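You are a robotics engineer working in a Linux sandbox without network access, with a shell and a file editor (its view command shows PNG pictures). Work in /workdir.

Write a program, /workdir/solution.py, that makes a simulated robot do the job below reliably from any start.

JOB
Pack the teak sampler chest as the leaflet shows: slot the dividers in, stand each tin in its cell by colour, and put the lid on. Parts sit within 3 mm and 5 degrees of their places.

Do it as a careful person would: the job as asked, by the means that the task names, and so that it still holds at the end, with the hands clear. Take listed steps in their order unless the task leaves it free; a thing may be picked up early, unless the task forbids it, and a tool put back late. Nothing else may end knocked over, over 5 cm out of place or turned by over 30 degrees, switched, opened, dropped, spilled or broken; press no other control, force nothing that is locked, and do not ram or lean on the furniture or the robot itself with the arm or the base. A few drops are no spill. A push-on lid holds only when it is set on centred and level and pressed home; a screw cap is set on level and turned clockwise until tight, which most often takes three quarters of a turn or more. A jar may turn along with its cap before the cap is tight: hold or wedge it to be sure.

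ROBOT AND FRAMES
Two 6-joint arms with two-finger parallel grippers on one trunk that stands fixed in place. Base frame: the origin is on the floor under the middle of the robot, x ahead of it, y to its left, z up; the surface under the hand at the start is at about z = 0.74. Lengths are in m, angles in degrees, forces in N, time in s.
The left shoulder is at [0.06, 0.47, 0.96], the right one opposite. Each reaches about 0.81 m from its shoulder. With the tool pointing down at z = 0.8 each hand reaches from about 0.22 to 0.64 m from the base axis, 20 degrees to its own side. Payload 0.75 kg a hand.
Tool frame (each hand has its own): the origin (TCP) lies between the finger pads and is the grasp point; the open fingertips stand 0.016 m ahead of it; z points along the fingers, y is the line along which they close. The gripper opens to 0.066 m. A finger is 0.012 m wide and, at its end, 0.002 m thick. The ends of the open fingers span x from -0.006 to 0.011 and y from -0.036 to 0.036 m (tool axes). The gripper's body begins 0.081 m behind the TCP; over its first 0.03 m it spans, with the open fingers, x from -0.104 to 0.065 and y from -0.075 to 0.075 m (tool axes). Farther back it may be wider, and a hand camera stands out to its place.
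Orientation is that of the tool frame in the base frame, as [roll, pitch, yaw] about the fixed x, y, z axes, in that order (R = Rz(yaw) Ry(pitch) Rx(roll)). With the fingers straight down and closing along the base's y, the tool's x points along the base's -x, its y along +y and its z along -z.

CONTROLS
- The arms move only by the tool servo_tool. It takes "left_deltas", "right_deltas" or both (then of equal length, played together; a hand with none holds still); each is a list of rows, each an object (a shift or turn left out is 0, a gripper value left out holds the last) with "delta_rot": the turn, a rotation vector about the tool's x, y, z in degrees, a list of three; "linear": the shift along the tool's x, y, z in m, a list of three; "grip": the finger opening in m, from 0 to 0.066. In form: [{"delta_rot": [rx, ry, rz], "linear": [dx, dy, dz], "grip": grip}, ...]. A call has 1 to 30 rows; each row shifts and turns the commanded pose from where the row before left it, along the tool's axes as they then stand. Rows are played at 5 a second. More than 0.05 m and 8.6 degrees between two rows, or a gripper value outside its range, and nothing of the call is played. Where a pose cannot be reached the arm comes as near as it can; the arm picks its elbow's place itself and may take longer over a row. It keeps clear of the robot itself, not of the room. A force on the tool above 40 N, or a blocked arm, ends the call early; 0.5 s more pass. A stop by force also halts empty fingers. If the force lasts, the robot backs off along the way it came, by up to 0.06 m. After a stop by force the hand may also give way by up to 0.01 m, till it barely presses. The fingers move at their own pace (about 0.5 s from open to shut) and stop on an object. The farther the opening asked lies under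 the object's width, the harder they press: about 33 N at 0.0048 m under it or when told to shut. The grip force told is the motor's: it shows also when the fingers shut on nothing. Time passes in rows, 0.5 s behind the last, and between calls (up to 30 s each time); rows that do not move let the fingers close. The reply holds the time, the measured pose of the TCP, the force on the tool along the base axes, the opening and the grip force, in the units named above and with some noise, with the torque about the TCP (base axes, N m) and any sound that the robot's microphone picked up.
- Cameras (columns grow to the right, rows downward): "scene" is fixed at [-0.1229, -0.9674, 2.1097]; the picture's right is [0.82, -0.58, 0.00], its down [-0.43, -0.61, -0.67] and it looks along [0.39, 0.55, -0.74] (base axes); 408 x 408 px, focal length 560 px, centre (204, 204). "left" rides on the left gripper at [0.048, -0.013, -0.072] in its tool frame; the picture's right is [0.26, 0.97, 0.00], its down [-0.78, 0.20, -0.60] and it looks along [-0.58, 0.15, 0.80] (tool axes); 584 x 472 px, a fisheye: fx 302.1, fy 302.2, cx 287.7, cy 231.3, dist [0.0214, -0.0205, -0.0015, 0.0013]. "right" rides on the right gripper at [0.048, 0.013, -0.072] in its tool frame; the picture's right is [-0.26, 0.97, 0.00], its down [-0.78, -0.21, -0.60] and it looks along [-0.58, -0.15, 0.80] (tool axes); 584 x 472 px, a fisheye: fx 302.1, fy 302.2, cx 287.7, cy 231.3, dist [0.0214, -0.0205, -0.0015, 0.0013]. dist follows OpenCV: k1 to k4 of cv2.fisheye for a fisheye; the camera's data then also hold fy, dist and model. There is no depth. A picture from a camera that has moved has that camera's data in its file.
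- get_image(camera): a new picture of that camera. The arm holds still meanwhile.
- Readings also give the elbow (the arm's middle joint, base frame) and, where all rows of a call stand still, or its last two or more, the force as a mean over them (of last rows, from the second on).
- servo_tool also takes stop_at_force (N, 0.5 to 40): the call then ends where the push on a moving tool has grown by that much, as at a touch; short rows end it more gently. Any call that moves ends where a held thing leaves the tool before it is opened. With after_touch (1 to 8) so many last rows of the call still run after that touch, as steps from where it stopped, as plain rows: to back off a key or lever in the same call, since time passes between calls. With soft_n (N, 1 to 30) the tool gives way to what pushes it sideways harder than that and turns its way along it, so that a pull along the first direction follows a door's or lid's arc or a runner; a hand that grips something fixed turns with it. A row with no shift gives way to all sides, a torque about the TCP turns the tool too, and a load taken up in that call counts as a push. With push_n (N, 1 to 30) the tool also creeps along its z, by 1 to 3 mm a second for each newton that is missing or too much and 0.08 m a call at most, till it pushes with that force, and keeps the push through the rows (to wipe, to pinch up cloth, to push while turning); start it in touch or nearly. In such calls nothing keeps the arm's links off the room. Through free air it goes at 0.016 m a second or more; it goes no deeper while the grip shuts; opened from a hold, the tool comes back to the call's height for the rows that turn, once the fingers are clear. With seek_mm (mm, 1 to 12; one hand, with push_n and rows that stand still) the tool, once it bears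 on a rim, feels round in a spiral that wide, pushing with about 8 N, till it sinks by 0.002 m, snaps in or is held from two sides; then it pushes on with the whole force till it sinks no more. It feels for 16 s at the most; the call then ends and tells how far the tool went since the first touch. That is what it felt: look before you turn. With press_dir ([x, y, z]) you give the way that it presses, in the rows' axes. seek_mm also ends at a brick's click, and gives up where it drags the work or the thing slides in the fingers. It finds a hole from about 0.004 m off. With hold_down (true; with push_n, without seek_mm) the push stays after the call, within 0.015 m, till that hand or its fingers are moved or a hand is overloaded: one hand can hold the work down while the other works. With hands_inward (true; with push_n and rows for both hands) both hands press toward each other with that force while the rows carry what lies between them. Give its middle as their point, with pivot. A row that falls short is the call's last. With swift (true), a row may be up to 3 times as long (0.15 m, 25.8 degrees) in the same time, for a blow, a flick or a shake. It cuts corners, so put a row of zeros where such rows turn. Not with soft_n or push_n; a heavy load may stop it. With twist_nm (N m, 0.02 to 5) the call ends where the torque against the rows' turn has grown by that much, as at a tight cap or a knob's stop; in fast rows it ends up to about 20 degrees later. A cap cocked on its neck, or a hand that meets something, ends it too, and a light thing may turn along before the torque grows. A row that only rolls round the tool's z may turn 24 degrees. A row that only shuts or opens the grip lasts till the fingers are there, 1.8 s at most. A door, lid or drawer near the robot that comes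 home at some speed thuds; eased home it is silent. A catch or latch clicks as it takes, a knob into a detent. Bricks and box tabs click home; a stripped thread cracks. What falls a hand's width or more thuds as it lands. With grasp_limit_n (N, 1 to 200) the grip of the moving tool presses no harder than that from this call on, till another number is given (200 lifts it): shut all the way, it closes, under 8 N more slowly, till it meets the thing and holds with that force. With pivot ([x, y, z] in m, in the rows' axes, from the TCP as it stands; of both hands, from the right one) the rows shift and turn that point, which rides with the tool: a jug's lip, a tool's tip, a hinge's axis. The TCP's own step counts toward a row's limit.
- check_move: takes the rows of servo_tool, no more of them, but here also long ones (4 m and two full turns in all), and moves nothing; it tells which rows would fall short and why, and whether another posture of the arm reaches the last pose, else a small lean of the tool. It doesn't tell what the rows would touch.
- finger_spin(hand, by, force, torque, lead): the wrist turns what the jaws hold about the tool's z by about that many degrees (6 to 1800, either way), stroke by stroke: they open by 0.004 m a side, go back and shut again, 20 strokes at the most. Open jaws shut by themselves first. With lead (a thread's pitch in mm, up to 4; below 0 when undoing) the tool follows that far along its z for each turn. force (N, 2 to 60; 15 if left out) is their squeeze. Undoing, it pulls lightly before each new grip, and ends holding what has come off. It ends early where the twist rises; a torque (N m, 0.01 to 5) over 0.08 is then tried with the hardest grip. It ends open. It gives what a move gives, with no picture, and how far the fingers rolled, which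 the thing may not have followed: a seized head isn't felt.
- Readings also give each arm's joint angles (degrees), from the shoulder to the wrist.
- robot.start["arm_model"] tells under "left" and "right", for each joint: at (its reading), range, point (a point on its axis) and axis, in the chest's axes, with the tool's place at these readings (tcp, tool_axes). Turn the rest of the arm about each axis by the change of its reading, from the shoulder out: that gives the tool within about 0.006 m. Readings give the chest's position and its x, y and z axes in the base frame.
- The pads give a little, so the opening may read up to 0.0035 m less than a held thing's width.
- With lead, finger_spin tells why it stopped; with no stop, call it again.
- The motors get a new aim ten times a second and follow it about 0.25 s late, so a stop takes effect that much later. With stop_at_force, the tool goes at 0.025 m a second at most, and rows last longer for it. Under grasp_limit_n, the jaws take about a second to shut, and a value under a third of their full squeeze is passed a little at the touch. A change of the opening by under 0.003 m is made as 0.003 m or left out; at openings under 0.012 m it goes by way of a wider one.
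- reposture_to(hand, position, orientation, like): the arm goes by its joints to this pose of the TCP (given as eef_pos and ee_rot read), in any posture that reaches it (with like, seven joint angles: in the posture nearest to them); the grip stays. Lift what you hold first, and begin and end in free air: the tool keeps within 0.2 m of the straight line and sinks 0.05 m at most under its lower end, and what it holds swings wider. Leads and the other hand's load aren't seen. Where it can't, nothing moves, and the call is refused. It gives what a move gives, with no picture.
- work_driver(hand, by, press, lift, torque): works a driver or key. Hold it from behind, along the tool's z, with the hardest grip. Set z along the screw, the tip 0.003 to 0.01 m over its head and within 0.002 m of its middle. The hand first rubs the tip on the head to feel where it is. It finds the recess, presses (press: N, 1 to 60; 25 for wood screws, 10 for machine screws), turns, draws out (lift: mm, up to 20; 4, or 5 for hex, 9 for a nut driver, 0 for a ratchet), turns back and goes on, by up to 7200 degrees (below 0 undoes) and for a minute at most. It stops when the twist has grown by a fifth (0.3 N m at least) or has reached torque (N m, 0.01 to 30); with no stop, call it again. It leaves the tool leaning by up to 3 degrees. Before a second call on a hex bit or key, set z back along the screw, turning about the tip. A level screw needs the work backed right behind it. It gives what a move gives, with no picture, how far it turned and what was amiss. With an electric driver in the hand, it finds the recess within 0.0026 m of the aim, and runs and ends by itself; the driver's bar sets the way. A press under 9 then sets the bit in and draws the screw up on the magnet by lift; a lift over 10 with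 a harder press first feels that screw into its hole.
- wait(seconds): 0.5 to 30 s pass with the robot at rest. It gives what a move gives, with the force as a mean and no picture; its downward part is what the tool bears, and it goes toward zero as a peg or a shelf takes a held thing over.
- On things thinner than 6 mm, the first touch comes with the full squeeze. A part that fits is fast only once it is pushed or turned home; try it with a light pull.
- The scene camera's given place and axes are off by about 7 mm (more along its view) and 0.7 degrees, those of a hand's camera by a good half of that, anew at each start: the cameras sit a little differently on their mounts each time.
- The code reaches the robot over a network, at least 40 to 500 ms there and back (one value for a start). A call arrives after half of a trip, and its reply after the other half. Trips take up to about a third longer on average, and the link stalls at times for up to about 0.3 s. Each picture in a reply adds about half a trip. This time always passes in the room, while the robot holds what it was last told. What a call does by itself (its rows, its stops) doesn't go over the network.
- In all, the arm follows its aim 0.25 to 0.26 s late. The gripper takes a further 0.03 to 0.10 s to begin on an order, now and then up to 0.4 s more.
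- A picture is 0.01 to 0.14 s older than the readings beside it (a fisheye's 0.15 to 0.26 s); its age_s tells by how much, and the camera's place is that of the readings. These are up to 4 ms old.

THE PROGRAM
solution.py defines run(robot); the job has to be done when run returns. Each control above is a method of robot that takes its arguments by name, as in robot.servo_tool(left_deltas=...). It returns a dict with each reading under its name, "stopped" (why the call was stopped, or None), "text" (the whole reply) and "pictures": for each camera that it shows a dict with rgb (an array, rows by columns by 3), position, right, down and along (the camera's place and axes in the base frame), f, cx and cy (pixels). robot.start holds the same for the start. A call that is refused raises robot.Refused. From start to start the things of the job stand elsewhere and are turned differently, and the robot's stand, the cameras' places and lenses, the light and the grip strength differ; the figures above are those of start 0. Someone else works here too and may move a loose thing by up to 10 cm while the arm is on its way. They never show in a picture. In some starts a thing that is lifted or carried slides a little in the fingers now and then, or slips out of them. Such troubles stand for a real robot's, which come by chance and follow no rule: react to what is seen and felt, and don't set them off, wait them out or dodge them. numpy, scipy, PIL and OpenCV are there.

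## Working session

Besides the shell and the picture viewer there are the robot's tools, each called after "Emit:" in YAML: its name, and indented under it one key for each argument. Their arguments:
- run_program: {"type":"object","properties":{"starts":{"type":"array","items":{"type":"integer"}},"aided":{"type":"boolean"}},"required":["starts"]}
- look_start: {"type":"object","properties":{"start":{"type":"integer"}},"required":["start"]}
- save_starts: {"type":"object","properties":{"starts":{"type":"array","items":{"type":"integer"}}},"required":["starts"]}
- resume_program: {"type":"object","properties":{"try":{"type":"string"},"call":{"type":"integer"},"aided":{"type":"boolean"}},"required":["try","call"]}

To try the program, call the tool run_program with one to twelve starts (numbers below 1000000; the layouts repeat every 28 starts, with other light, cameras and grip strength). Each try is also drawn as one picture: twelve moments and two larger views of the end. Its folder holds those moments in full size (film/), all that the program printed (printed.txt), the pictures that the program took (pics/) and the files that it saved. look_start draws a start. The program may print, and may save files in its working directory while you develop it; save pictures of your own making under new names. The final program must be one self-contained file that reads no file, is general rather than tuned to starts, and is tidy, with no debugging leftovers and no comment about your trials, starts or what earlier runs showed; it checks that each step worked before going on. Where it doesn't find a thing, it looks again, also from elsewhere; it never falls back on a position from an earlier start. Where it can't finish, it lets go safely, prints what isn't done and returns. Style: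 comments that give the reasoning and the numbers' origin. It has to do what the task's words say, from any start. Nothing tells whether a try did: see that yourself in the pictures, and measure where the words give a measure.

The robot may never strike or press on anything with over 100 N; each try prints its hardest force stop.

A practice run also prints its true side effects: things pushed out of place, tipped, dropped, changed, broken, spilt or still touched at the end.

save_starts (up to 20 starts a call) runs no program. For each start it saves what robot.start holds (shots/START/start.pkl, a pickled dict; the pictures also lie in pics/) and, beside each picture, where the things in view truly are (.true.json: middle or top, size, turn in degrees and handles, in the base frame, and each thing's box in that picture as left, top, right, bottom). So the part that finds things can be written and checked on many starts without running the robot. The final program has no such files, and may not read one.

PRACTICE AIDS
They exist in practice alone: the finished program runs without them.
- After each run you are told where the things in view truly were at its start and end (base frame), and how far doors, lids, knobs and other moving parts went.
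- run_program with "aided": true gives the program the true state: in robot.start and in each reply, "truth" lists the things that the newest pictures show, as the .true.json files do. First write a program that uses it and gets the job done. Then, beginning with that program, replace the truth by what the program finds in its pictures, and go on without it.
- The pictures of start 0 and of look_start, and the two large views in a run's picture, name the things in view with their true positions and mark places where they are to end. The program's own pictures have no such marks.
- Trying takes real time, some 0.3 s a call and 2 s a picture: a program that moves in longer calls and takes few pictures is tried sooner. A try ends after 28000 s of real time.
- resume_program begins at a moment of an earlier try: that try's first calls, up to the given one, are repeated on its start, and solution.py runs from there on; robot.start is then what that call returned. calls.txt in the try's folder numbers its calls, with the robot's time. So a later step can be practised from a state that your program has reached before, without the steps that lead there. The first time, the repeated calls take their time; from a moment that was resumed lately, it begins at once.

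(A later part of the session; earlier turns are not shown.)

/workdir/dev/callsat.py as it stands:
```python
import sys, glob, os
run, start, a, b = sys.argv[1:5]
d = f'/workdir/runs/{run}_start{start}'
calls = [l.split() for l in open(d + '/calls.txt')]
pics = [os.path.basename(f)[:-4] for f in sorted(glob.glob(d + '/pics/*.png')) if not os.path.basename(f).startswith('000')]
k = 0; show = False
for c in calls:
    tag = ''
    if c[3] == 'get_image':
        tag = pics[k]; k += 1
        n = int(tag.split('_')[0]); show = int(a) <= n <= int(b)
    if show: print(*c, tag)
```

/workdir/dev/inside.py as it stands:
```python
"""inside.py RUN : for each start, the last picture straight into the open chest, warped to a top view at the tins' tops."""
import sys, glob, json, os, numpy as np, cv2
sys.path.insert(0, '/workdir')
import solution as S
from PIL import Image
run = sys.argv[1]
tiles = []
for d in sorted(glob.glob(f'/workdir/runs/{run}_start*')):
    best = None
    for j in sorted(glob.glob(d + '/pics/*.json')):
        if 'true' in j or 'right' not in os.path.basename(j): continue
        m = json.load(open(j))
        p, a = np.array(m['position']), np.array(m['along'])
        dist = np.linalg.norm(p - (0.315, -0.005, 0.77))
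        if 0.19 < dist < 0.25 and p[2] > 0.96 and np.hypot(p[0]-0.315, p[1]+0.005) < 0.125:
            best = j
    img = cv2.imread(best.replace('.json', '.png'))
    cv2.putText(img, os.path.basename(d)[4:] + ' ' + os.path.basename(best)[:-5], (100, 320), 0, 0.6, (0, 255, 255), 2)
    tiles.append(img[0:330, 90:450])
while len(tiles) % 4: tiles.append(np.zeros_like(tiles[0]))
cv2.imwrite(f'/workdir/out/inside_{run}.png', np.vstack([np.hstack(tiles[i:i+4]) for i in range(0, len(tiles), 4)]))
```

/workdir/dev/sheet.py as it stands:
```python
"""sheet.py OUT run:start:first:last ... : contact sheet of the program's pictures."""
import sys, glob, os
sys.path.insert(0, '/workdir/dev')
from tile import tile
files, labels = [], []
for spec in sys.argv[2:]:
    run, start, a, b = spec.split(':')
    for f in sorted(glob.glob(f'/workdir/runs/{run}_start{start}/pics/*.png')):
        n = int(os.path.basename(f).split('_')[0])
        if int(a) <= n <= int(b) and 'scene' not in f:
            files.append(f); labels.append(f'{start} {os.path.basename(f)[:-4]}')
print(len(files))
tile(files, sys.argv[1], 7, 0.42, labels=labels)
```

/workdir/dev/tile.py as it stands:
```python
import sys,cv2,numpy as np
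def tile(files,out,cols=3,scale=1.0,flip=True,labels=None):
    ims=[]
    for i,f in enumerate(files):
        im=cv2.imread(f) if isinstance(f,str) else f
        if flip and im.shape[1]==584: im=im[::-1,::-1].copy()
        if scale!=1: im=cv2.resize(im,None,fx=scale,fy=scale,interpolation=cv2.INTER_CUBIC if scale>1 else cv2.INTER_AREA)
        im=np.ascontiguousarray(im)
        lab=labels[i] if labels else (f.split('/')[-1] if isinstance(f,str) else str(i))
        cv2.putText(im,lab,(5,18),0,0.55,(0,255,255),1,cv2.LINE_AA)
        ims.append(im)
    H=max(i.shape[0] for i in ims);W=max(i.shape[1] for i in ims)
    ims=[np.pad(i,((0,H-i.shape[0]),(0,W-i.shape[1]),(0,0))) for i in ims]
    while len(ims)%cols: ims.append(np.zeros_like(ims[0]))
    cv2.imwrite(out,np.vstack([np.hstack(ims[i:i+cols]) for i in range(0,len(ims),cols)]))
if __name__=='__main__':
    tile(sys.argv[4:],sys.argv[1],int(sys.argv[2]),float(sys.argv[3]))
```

```bash
cd /workdir; python3 dev/inside.py 040; python3 dev/trace.py 040 | sed 's/.*Rhigh1@7(0.27,-0.33)//' | grep -v '^$' | nl -v 212; for s in $(seq 212 223); do echo -n "$s: "; grep reposture runs/040_start$s/calls.txt | awk '{printf "%s ", $1}'; echo; done
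```

```text
   212	 Lhigh1@9(0.46,0.06) Rgrip1@18(0.52,-0.07) Rlook1 Lgrip2@48(0.54,0.16) LB8 Llook1 Lgrip1@100(0.53,0.20) LB9 Llook1 Lgrip5@149(0.52,0.12) LB6 Llook1 Lhigh1@196(0.46,0.07) Rhigh1@198(0.48,-0.26) RB6 Rlook2 RB5 Rlook1 RB9 Rlook2 RB6 Rlook2 RB11 Rlook1 Llook1 LB4 Llook2 LB4 Llook1 Rlook1 RB5 Rlook1 LB8 Llook1 LB5 
   213	 Lhigh1@9(0.46,0.06) Lgrip1@17(0.55,0.09) Llook1 Lgrip1@49(0.57,0.25) LB11 Llook1 Lgrip1@106(0.55,0.29) LB10 Llook1 Lgrip1@163(0.55,0.20) LB6 Llook1 Lhigh1@199(0.46,0.06) Rhigh1@201(0.48,-0.27) RB6 Rlook1 RB5 Rlook2 RB5 Rlook2 RB5 Rlook1 RB5 Rlook1 RB8 Rlook1 Llook2 LB3 
   214	 Lhigh1@9(0.46,0.06) Rgrip1@20(0.48,-0.08) Rlook1 Lgrip1@48(0.57,0.17) LB8 Llook1 Lgrip4@101(0.56,0.21) LB6 Llook1 Lgrip1@154(0.56,0.13) LB5 Llook1 Lhigh1@187(0.46,0.07) Rhigh1@189(0.48,-0.27) Rlook1 RB5 Rlook1 RB5 Rlook1 RB11 Rlook1 RB6 Rlook2 RB4 Rlook1 RB5 Rlook1 Llook2 LB3 
   215	 Lhigh1@9(0.46,0.07) Rgrip1@18(0.59,-0.12) Rlook1 Lgrip2@46(0.58,0.17) LB7 Llook1 Lgrip1@100(0.56,0.21) LB6 Llook1 Lgrip4@146(0.56,0.13) LB15 Llook1 Lhigh2@220(0.24,0.35) Lgrip2@232(0.31,0.25) LB10 Llook1 Lhigh1@277(0.46,0.07) Rhigh1@280(0.47,-0.27) Rlook1 RB6 Rlook2 RB5 Rlook2 RB4 Rlook2 RB5 Rlook2 RB8 Rlook2 RB7 Rlook1 Llook1 LB8 Llook2 LB6 Llook1 Rlook1 RB6 Rlook1 Llook2 LB3 Rlook1 Lhigh1@608(0.24,0.13) Llook1 LB2 Rlook1 Lhigh1@629(0.26,0.34) LB5 
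   216	 Lhigh1@9(0.46,0.06) Lgrip1@19(0.53,0.14) Llook1 Lgrip1@49(0.55,0.30) LB15 Llook1 Lgrip1@122(0.55,0.25) LB6 Llook1 Lgrip2@170(0.53,0.33) LB8 Llook1 Lhigh1@212(0.45,0.07) Rhigh3@214(0.50,-0.11) Rlook1 RB4 Rlook2 RB4 Rlook2 RB4 Rlook2 RB4 Rlook2 RB6 Rlook2 RB5 Rlook1 Llook2 LB3 
   217	 Lhigh1@9(0.46,0.06) Lgrip1@19(0.50,0.07) Llook1 Lgrip2@51(0.54,0.25) LB8 Llook1 Lgrip1@104(0.52,0.22) LB9 Llook1 Lgrip2@156(0.53,0.30) LB5 Llook1 Rlook1 RB4 Rlook1 Lhigh1@232(0.46,0.07) Rhigh1@234(0.47,-0.27) Rlook1 RB4 Rlook2 RB7 Rlook2 RB4 Rlook2 RB6 Rlook2 RB5 Rlook2 RB6 Rlook1 Llook2 LB3 
   218	 Lhigh1@10(0.46,0.07) Lgrip1@18(0.51,0.07) Llook1 Lgrip1@48(0.58,0.23) LB7 Llook1 Lgrip1@98(0.56,0.26) LB5 Llook1 Lgrip1@142(0.57,0.19) LB7 Llook1 Lhigh1@181(0.46,0.07) Rhigh1@183(0.47,-0.27) RB6 Rlook2 RB5 Rlook2 RB4 Rlook2 RB5 Rlook2 RB6 Rlook2 RB4 Rlook1 Lhigh1@378(0.46,0.07) Rhigh1@380(0.48,-0.27) Lhigh1@382(0.48,0.30) LB5 
   219	 Lhigh1@10(0.46,0.06) Lgrip1@18(0.59,0.08) Llook1 Lgrip1@61(0.53,0.24) LB14 Llook1 Lgrip1@130(0.52,0.20) LB6 Llook1 Lgrip1@174(0.51,0.28) LB7 Llook1 Lhigh1@211(0.45,0.07) Rhigh1@214(0.47,-0.27) RB11 Rlook2 RB6 Rlook2 RB4 Rlook2 RB6 Rlook2 RB4 Rlook1 RB11 Rlook2 RB7 Rlook1 Lhigh1@460(0.45,0.07) Rhigh1@462(0.47,-0.27) Lhigh1@464(0.47,0.30) LB1 Llook1 LB3 
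   220	 Lhigh1@9(0.46,0.07) Lgrip1@17(0.51,-0.02) Llook1 Lgrip2@47(0.54,0.23) LB7 Llook1 Lgrip1@98(0.53,0.19) LB6 Llook1 Lgrip2@146(0.53,0.27) LB9 Llook1 Lhigh1@190(0.46,0.07) Rhigh1@192(0.48,-0.26) Rlook1 RB5 Rlook2 RB5 Rlook2 RB4 Rlook2 RB8 Rlook2 RB8 Rlook2 RB8 Rlook2 RB5 Rlook1 Llook2 LB3 
   221	 Lhigh1@9(0.46,0.06) Lgrip1@18(0.55,0.08) Llook1 Lgrip1@50(0.55,0.25) LB9 Llook1 Lgrip1@104(0.52,0.28) LB10 Llook1 Lgrip1@158(0.55,0.20) LB6 Llook1 Lhigh1@193(0.46,0.07) Rhigh1@195(0.47,-0.26) Rlook1 RB4 Rlook2 RB4 Rlook1 RB5 Rlook2 RB6 Rlook2 RB4 Rlook2 RB7 Rlook2 RB5 Rlook2 RB5 Rlook2 RB5 Rlook1 LB5 Rlook1 Lhigh1@505(0.25,0.14) Rlook1 RB2 Llook1 Rhigh1@523(0.26,-0.32) Rlook2 RB3 
   222	 Lhigh1@10(0.46,0.07) Lgrip1@18(0.52,0.12) Llook1 Lgrip1@48(0.55,0.22) LB8 Llook1 Lgrip1@105(0.53,0.18) LB6 Llook1 Lgrip1@153(0.53,0.26) LB5 Llook1 Lhigh1@186(0.46,0.06) Rhigh1@188(0.47,-0.28) RB6 Rlook2 RB5 Rlook2 RB4 Rlook2 RB7 Rlook1 Rhigh3@328(0.51,-0.39) RB14 Rlook1 Llook1 LB5 Llook1 Rlook1 RB4 Rlook1 Llook2 LB3 
   223	 Lhigh1@9(0.46,0.07) Lgrip1@19(0.52,0.06) Llook1 Lgrip2@50(0.55,0.28) LB5 Llook1 Lgrip2@99(0.53,0.24) LB11 Llook1 Lgrip3@161(0.53,0.32) LB8 Llook1 Rlook1 RB4 Rlook1 Lhigh1@239(0.46,0.06) Rhigh1@241(0.48,-0.27) Rlook1 RB4 Rlook2 RB9 Rlook1 Lhigh1@317(0.46,0.06) Rhigh1@320(0.48,-0.27) Lhigh1@322(0.48,0.29) Rlook2 RB10 Rlook1 RB7 Rlook1 RB9 Rlook1 Llook2 LB3 
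212: 1 4 466 
213: 1 4 382 
214: 1 4 376 
215: 1 4 546 595 
216: 1 4 197 402 
217: 1 4 409 
218: 1 4 368 
219: 1 4 446 
220: 1 4 418 
221: 1 4 444 491 
222: 1 4 417 
223: 1 4 428 
```

View /workdir/out/inside_040.png

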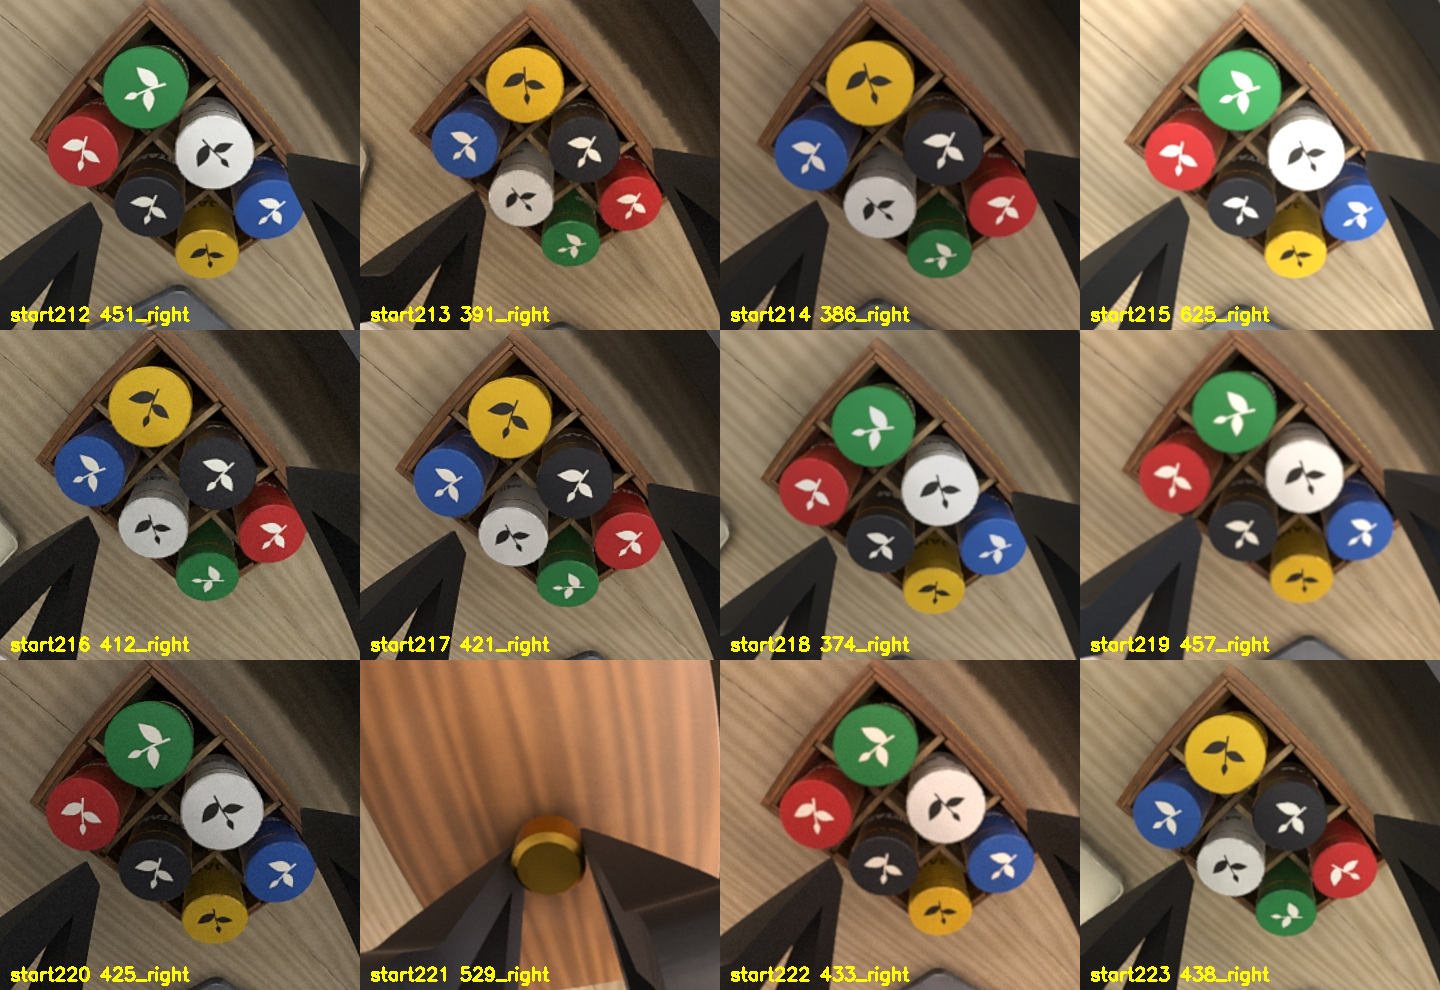

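```bash
cd /workdir && python3 dev/sheet.py out/sA.png 040:215:575:660; python3 dev/sheet.py out/sB.png 040:221:470:560
```

```text
30
31
```

View /workdir/out/sA.png

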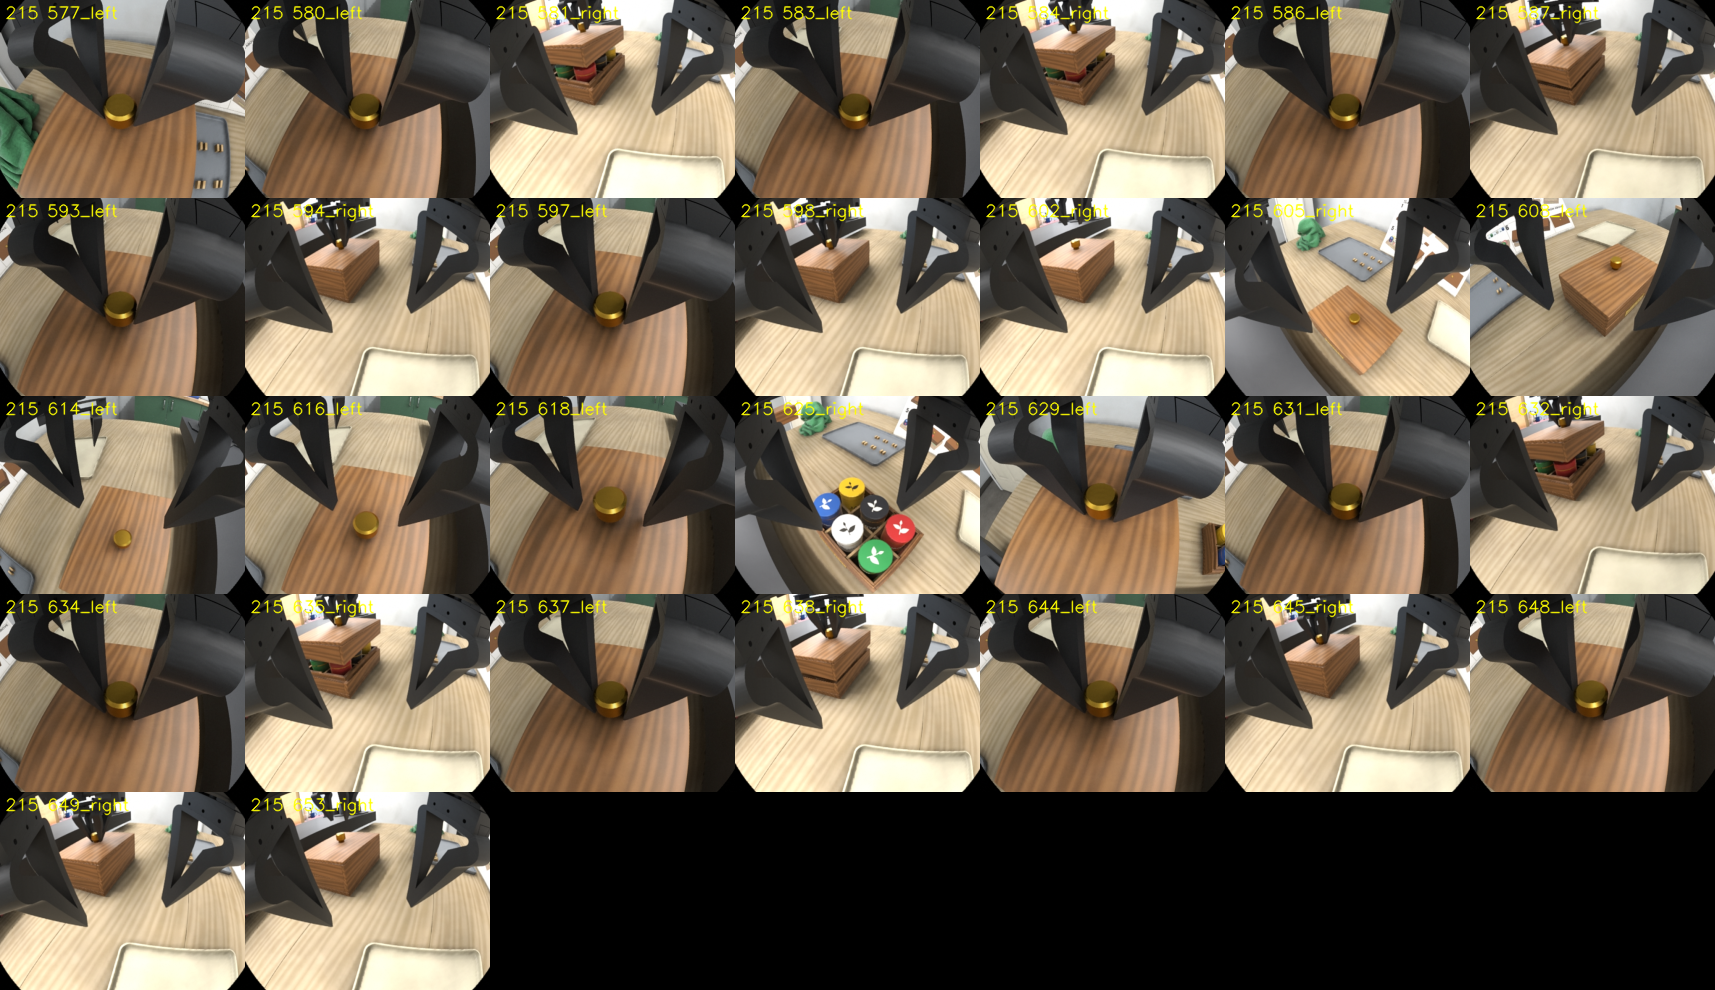

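View /workdir/out/sB.png

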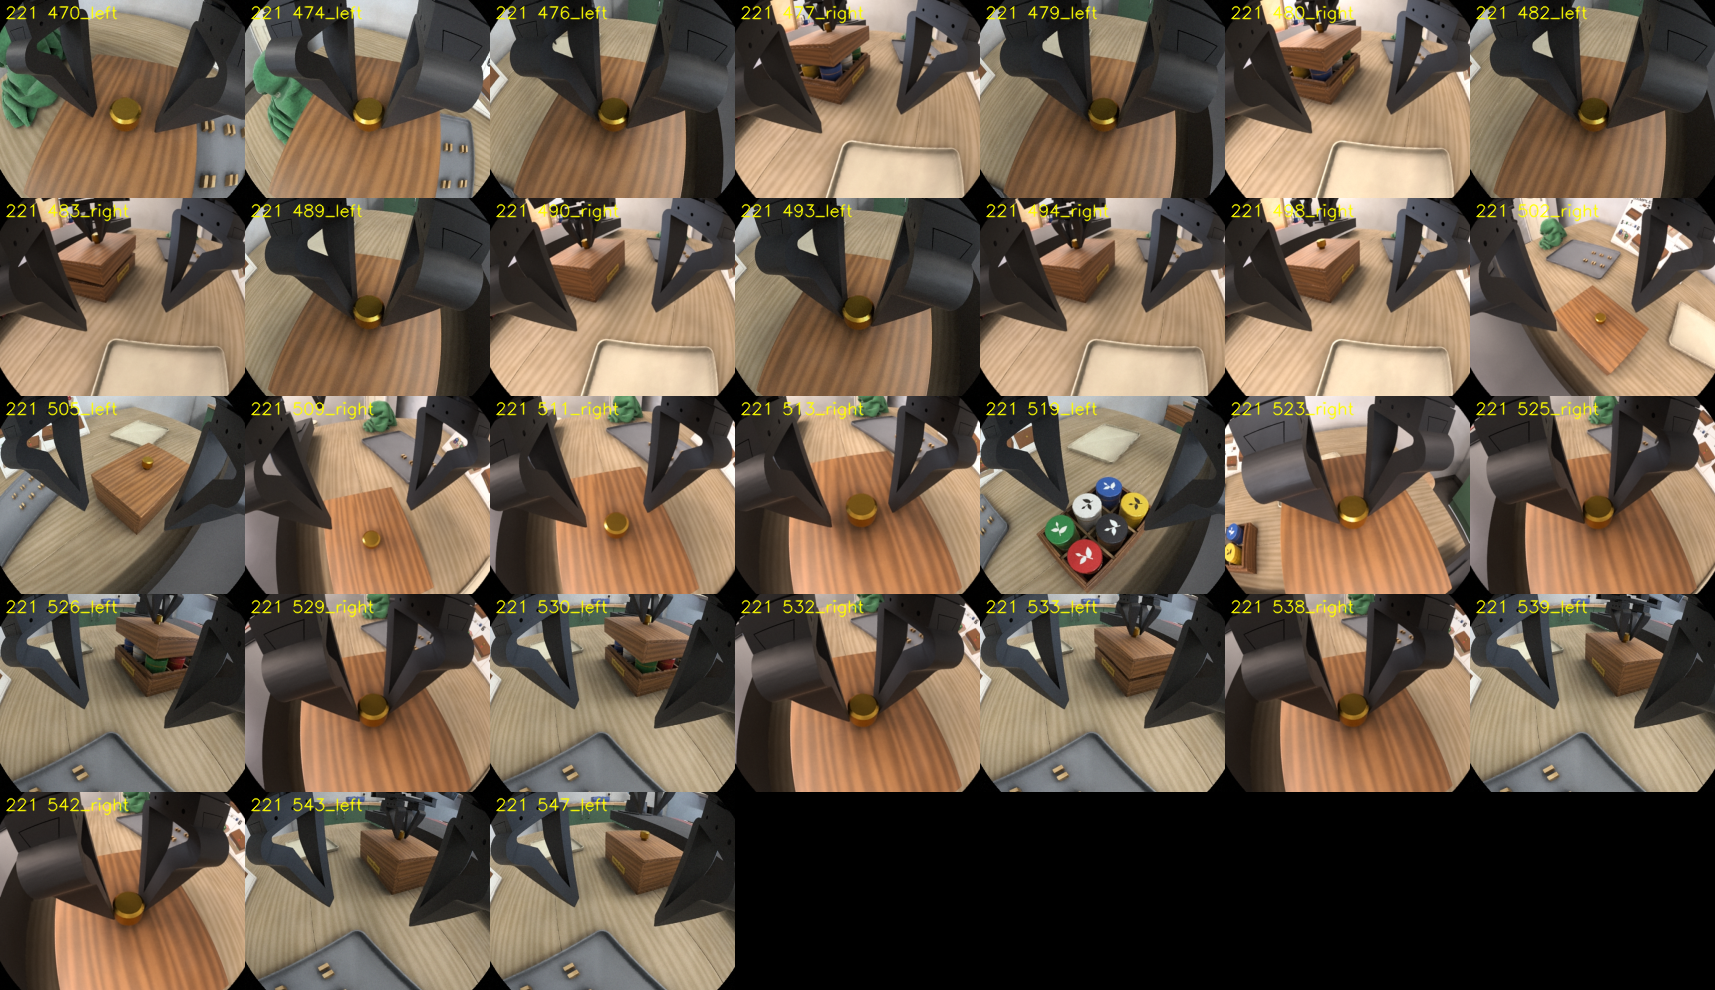

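```bash
cd /workdir && python3 dev/sheet.py out/sC.png 040:215:146:276; python3 dev/sheet.py out/sD.png 040:222:318:410 040:216:214:240; python3 dev/sheet.py out/sE.png 040:212:451:530; python3 dev/callsat.py 040 222 318 334;  python3 dev/callsat.py 040 216 214 240
```

```text
53
44
26
279 447.4 s get_image 320_right
280 451.8 s servo_tool 
281 452.1 s get_image 322_right
282 454.6 s servo_tool 
283 455.0 s get_image 324_right
284 457.0 s servo_tool 
285 459.3 s servo_tool 
286 459.6 s get_image 328_right
287 462.6 s servo_tool 
288 462.9 s get_image 330_right
289 466.0 s servo_tool 
290 466.4 s get_image 332_right
291 468.8 s servo_tool 
292 469.1 s get_image 334_right
293 471.6 s servo_tool 
184 240.9 s get_image 214_right
185 244.5 s servo_tool 
186 246.6 s servo_tool 
187 246.7 s get_image 217_right
188 248.3 s servo_tool 
189 248.4 s get_image 220_right
190 250.5 s servo_tool 
191 250.6 s get_image 222_right
192 252.2 s servo_tool 
193 252.3 s get_image 224_right
194 253.4 s servo_tool 
195 256.1 s servo_tool 
196 258.8 s servo_tool 
197 259.6 s reposture_to 
198 261.6 s servo_tool 
199 261.7 s get_image 231_right
200 264.3 s servo_tool 
201 264.4 s get_image 233_right
202 266.6 s servo_tool 
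203 266.8 s get_image 235_right
204 269.0 s servo_tool 
205 269.1 s get_image 237_right
206 270.9 s servo_tool 
207 271.1 s get_image 239_right
208 272.2 s servo_tool 
209 274.9 s servo_tool 
210 277.1 s servo_tool 
```

View /workdir/out/sC.png

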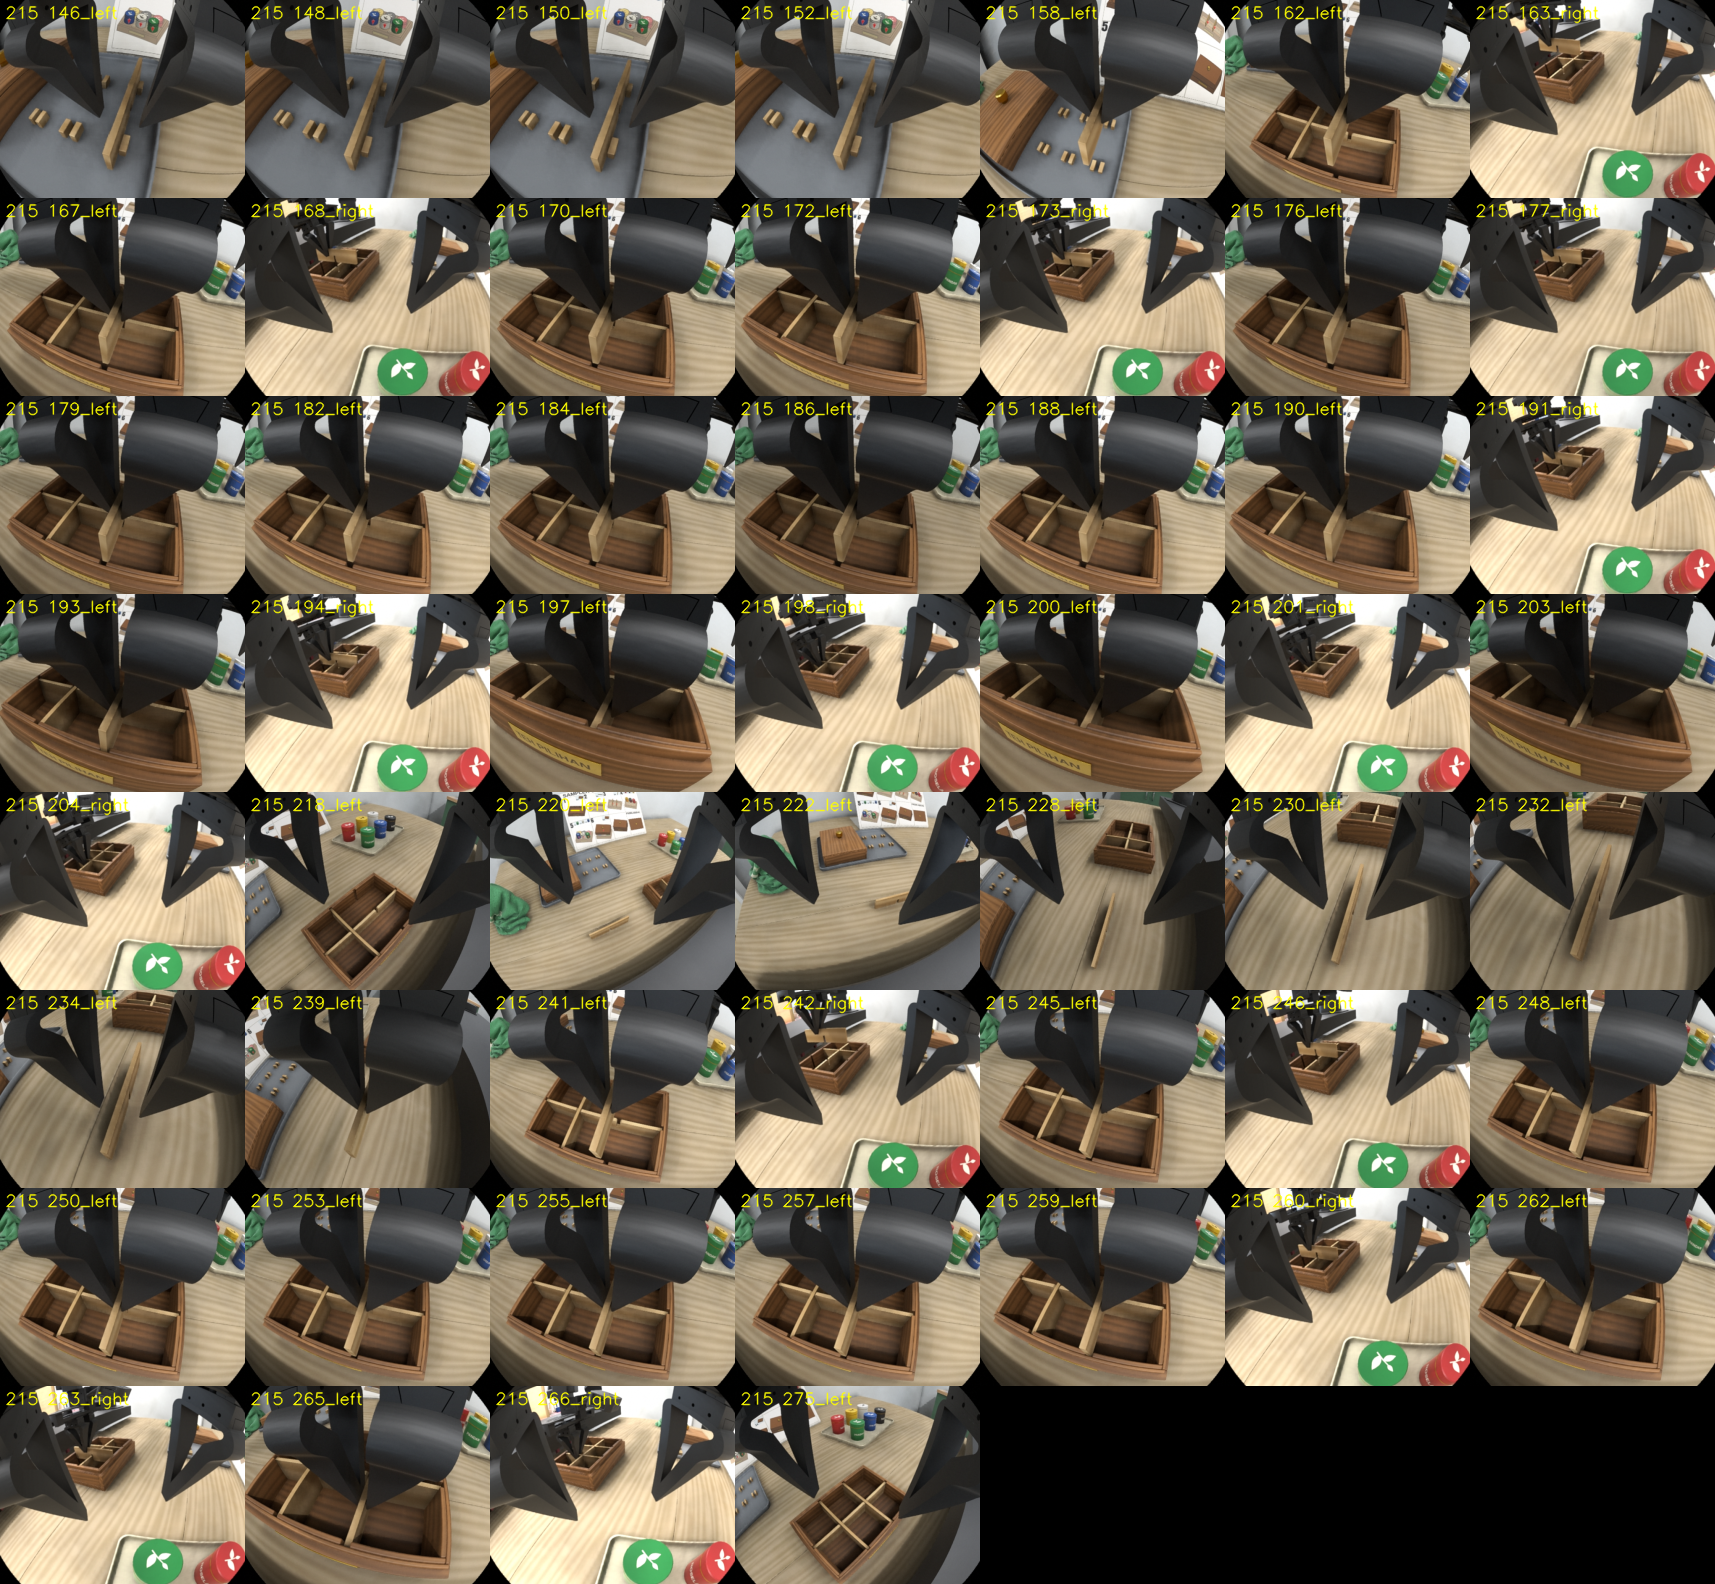

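View /workdir/out/sD.png

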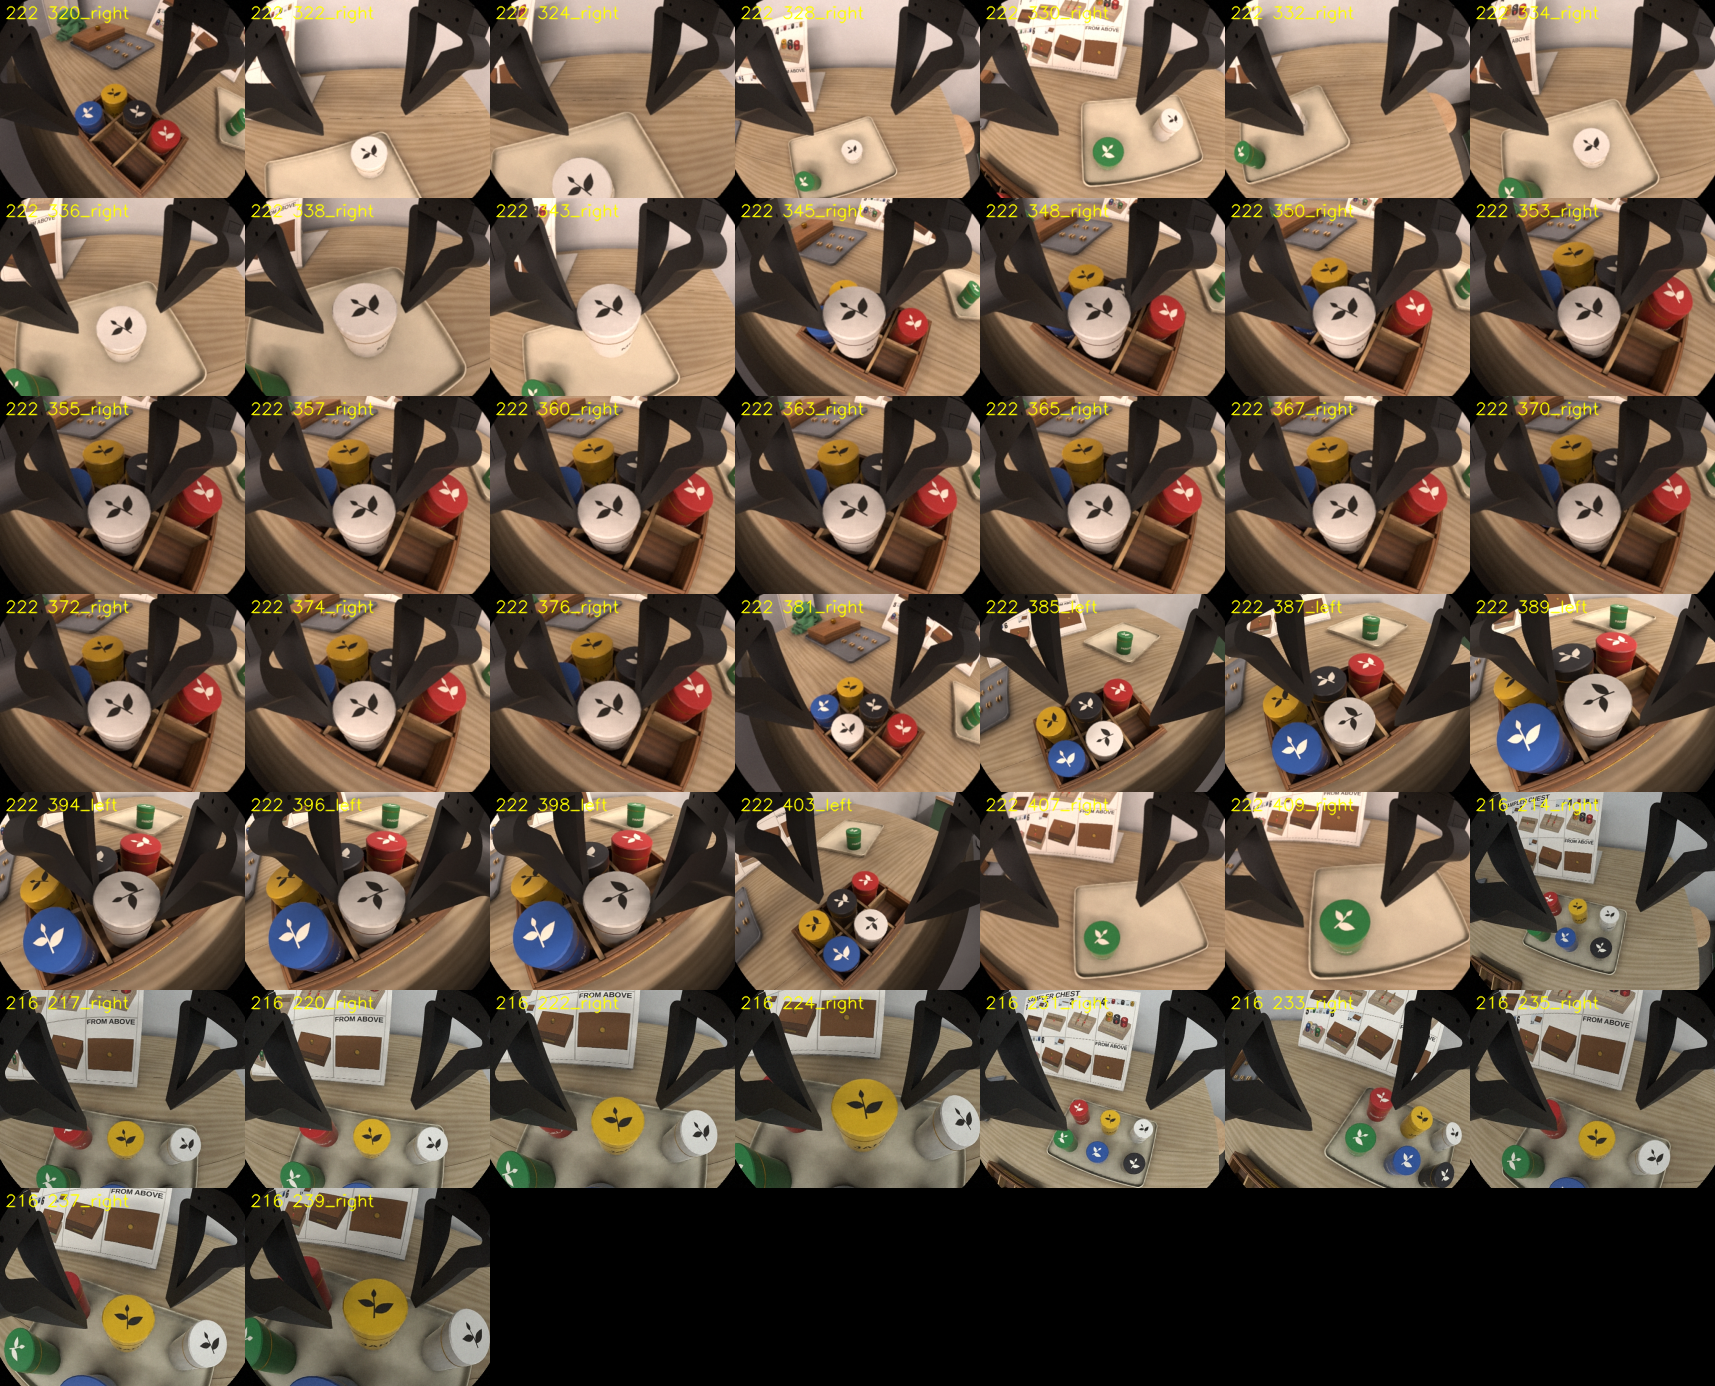

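View /workdir/out/sE.png

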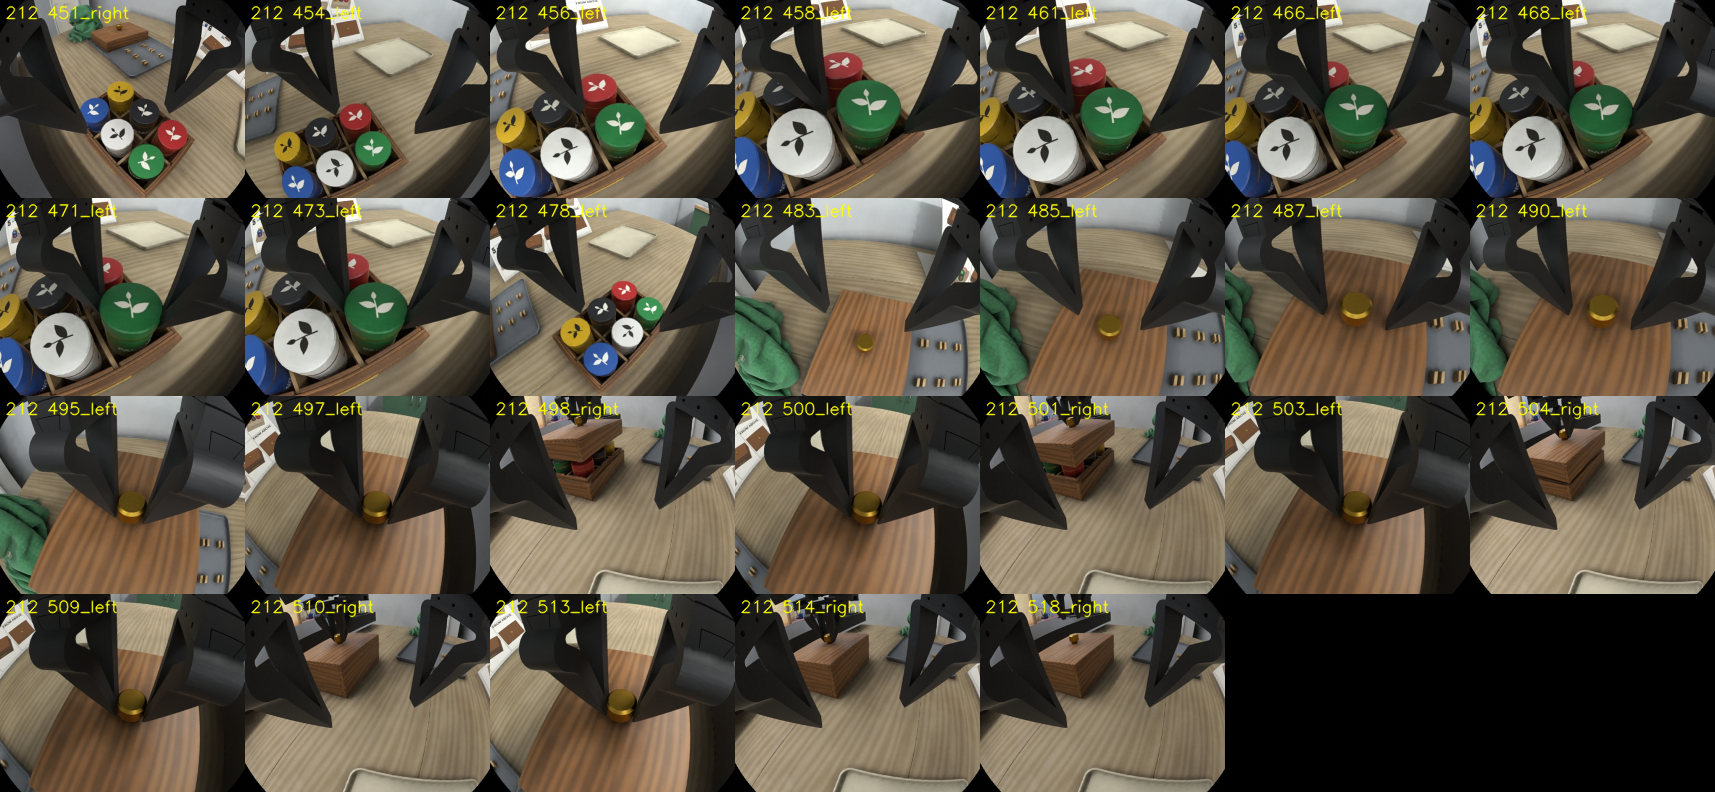

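```bash
cd /workdir && cp -r src out/src_040 && cat dev/build.sh && dev/build.sh && grep -n "NOTE(" src/*.py | cut -c1-220; sed -n 1,30p dev/story.py; ls runs/026_start85
```

```text
#!/bin/bash
# build.sh [extra files...] : development build with the recorder
cd /workdir; cat src/*.py "$@" dev/rec.py > solution.py; python3 -m py_compile solution.py && wc -l solution.py
1967 solution.py
src/50_arm.py:71:                NOTE("phase", text="REFUSED resync")
src/50_arm.py:81:            NOTE("stopped" if stopped else "pushed", text=reply["text"])
src/50_arm.py:131:        NOTE("move", side=self.side, miss=self.joints - path[-1], way=way.sum(0), rows=len(path))
src/70_eyes.py:138:            NOTE("phase", text=f"    wider {name} {sighting.share:.2f} {wider.share:.2f} {(log6(inv(world.between(view.camera, name)[0]) @ wider.pose) / np.repeat([MM, DEG], 3)).round(1)}")
src/70_eyes.py:150:            NOTE("see", thing=name, sighting=sighting, before=world.between(view.camera, name)[0])
src/70_eyes.py:158:        NOTE("state", eyes=self, view=view)
src/70_eyes.py:179:            NOTE("front", red=np.median(a - 0.55 * b), b=np.median(b), side=side)
src/70_eyes.py:194:        NOTE("top", thing=name, contrasts=contrasts)
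src/70_eyes.py:259:            NOTE("spot", thing=name, at=(score, *T[:2, 3], yaw_of(T)), sighting=sighting, askew=not level and (round(np.arccos(T[2, 2]) / DEG), round(lowest(part.shape, T), 3)))
src/70_eyes.py:281:            NOTE("phase", text=f"    spotted {name} {world.where(name)[:3, 3].round(3)} {level} {np.arccos(world.where(name)[2, 2].clip(-1, 1)) / DEG:.0f} {sighting.share:.2f} {sighting.points}")
src/70_eyes.py:295:        NOTE("state", eyes=self, view=view)
src/70_eyes.py:313:                NOTE("state", eyes=self, view=view)
src/70_eyes.py:318:        NOTE("phase", text=f"search {name}")
src/70_eyes.py:328:                NOTE("state", eyes=self, view=view)
src/75_hands.py:23:            NOTE("plan", text=f"{option.arm.side} cost {cost:.0f} surcharge {surcharge(option):.0f} lean {option.hold.lean}")
src/75_hands.py:160:                NOTE("phase", text=f"  hover {back / MM:.0f} {(off / np.repeat([MM, DEG], 3)).round(1)}")
src/75_hands.py:177:        NOTE("phase", text=f"  gripped {arm.opening / MM:.1f} of {width / MM:.1f} miss {shift / MM:.1f} {turn / DEG:.1f}")
src/75_hands.py:202:            NOTE("phase", text=f"HINDRANCE {hindrance}")
src/75_hands.py:205:        NOTE("phase", text=f"pick {name} {arm.side} lean {plan.hold.lean} {'' if plan.goal is not None else 'fallen'}")
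src/75_hands.py:229:        NOTE("phase", text=f"hand over {name} strain {strain(T):.2f} {(giver.joints_to(T @ given) / DEG).round()} {(taker.joints_to(T @ plan.hold.pose) / DEG).round()}")
src/75_hands.py:261:        NOTE("phase", text=f"put down {name}")
src/80_job.py:118:            NOTE("phase", text=f"  hover {now[2] / MM:.1f} entry {(entry[:2] / MM).round(2)} {(entry[3:] / DEG).round(2)} miss {(miss / MM).round(2)}")
src/80_job.py:123:        NOTE("phase", text=f"  dipped to {level / MM:.1f}: {self.height_of(name) / MM:.1f} {(self.off_seat(name) / MM).round(1)}")
src/80_job.py:140:        NOTE("phase", text=f"carry {name}")
src/80_job.py:174:                NOTE("phase", text=f"  hover {above} {(off / np.repeat([MM, DEG], 3)).round(1)}")
src/80_job.py:186:        NOTE("phase", text=f"  down {self.height_of(name) / MM:.1f} {(self.off_seat(name) / MM).round(1)}")
src/80_job.py:191:        NOTE("phase", text=f"  pressed {self.height_of(name) / MM:.1f} {(self.off_seat(name) / MM).round(1)}")
src/80_job.py:209:                    NOTE("phase", text=f"  {'pushed' if above < 0 else 'half'} {self.height_of(name) / MM:.1f} {(self.off_seat(name) / MM).round(1)}")
src/80_job.py:216:                NOTE("phase", text=f"  pressed {self.height_of(name) / MM:.1f} {(self.off_seat(name) / MM).round(1)}")
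src/80_job.py:272:        NOTE("phase", text=f"  final {[n for n in there if not there[n]]} " + " ".join(f"{n[:3]}{(self.off_seat(n) / MM).round(1)}" for n in self.on("chest") if n == name or np.linalg.norm(self.off_seat
src/80_job.py:281:            NOTE("phase", text=f"adopt {name} {(self.off_seat(name) / MM).round(1)}")
src/80_job.py:330:                NOTE("phase", text=f"SETBACK {setback}")
src/80_job.py:350:        NOTE("phase", text=__import__("traceback").format_exc())
import sys,pickle,glob,re,numpy as np
np.set_printoptions(suppress=True,linewidth=200,precision=2)
# story.py RUNGLOB [flags: s=see, p=spot, m=move, h=hover lines] [from call] [to call]
flags=sys.argv[2] if len(sys.argv)>2 else '';lo=int(sys.argv[3]) if len(sys.argv)>3 else 0;hi=int(sys.argv[4]) if len(sys.argv)>4 else 1e9
for d in sorted(glob.glob(f'/workdir/runs/{sys.argv[1]}')):
    print('==',d.split('/')[-1]);t=0
    for n,kw,r in pickle.load(open(d+'/log.pkl','rb')):
        if r and 'time' in r: t=r['time']
        if r and lo<=0:
            for k in r:
                if 'sound' in k or 'microphone' in k or 'heard' in k: print('   SOUND',t,k,r[k])
        if n!='note' or not lo<=kw['call']<=hi: continue
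        c=kw['call'];k=kw['name'];s=kw.get('sighting')
        if k=='phase' and ('h' in flags or not kw['text'].startswith('  hover')): print(c,kw['text'])
        if k=='stopped': print(c,'STOPPED',[l for l in kw['text'].split('\n') if not re.match(r'(left|right)_|chest |time',l)])
        if k=='plan' and 'l' in flags: print(c,'    plan',kw['text'])
        if k=='front': print(c,'front',round(kw['red'],2),round(kw['b'],2),kw['side'])
        if k=='see' and ('s' in flags or s and s['share']<.4 and 'w' in flags): print(c,'    see',kw['thing'],s and (round(float(s['share']),2),int(s['points'])))
        if k=='spot' and 'p' in flags: print(c,'    spot',kw['thing'],np.array(kw['at']),s and (round(float(s['share']),2),int(s['points'])))
        if k=='move' and 'm' in flags: print(c,'    move',kw['side'][0],kw['rows'],'way',np.degrees(kw['way']),'miss',np.degrees(kw['miss']))
calls.txt
film
film.png
log.pkl
pics
printed.txt
solution.py
```

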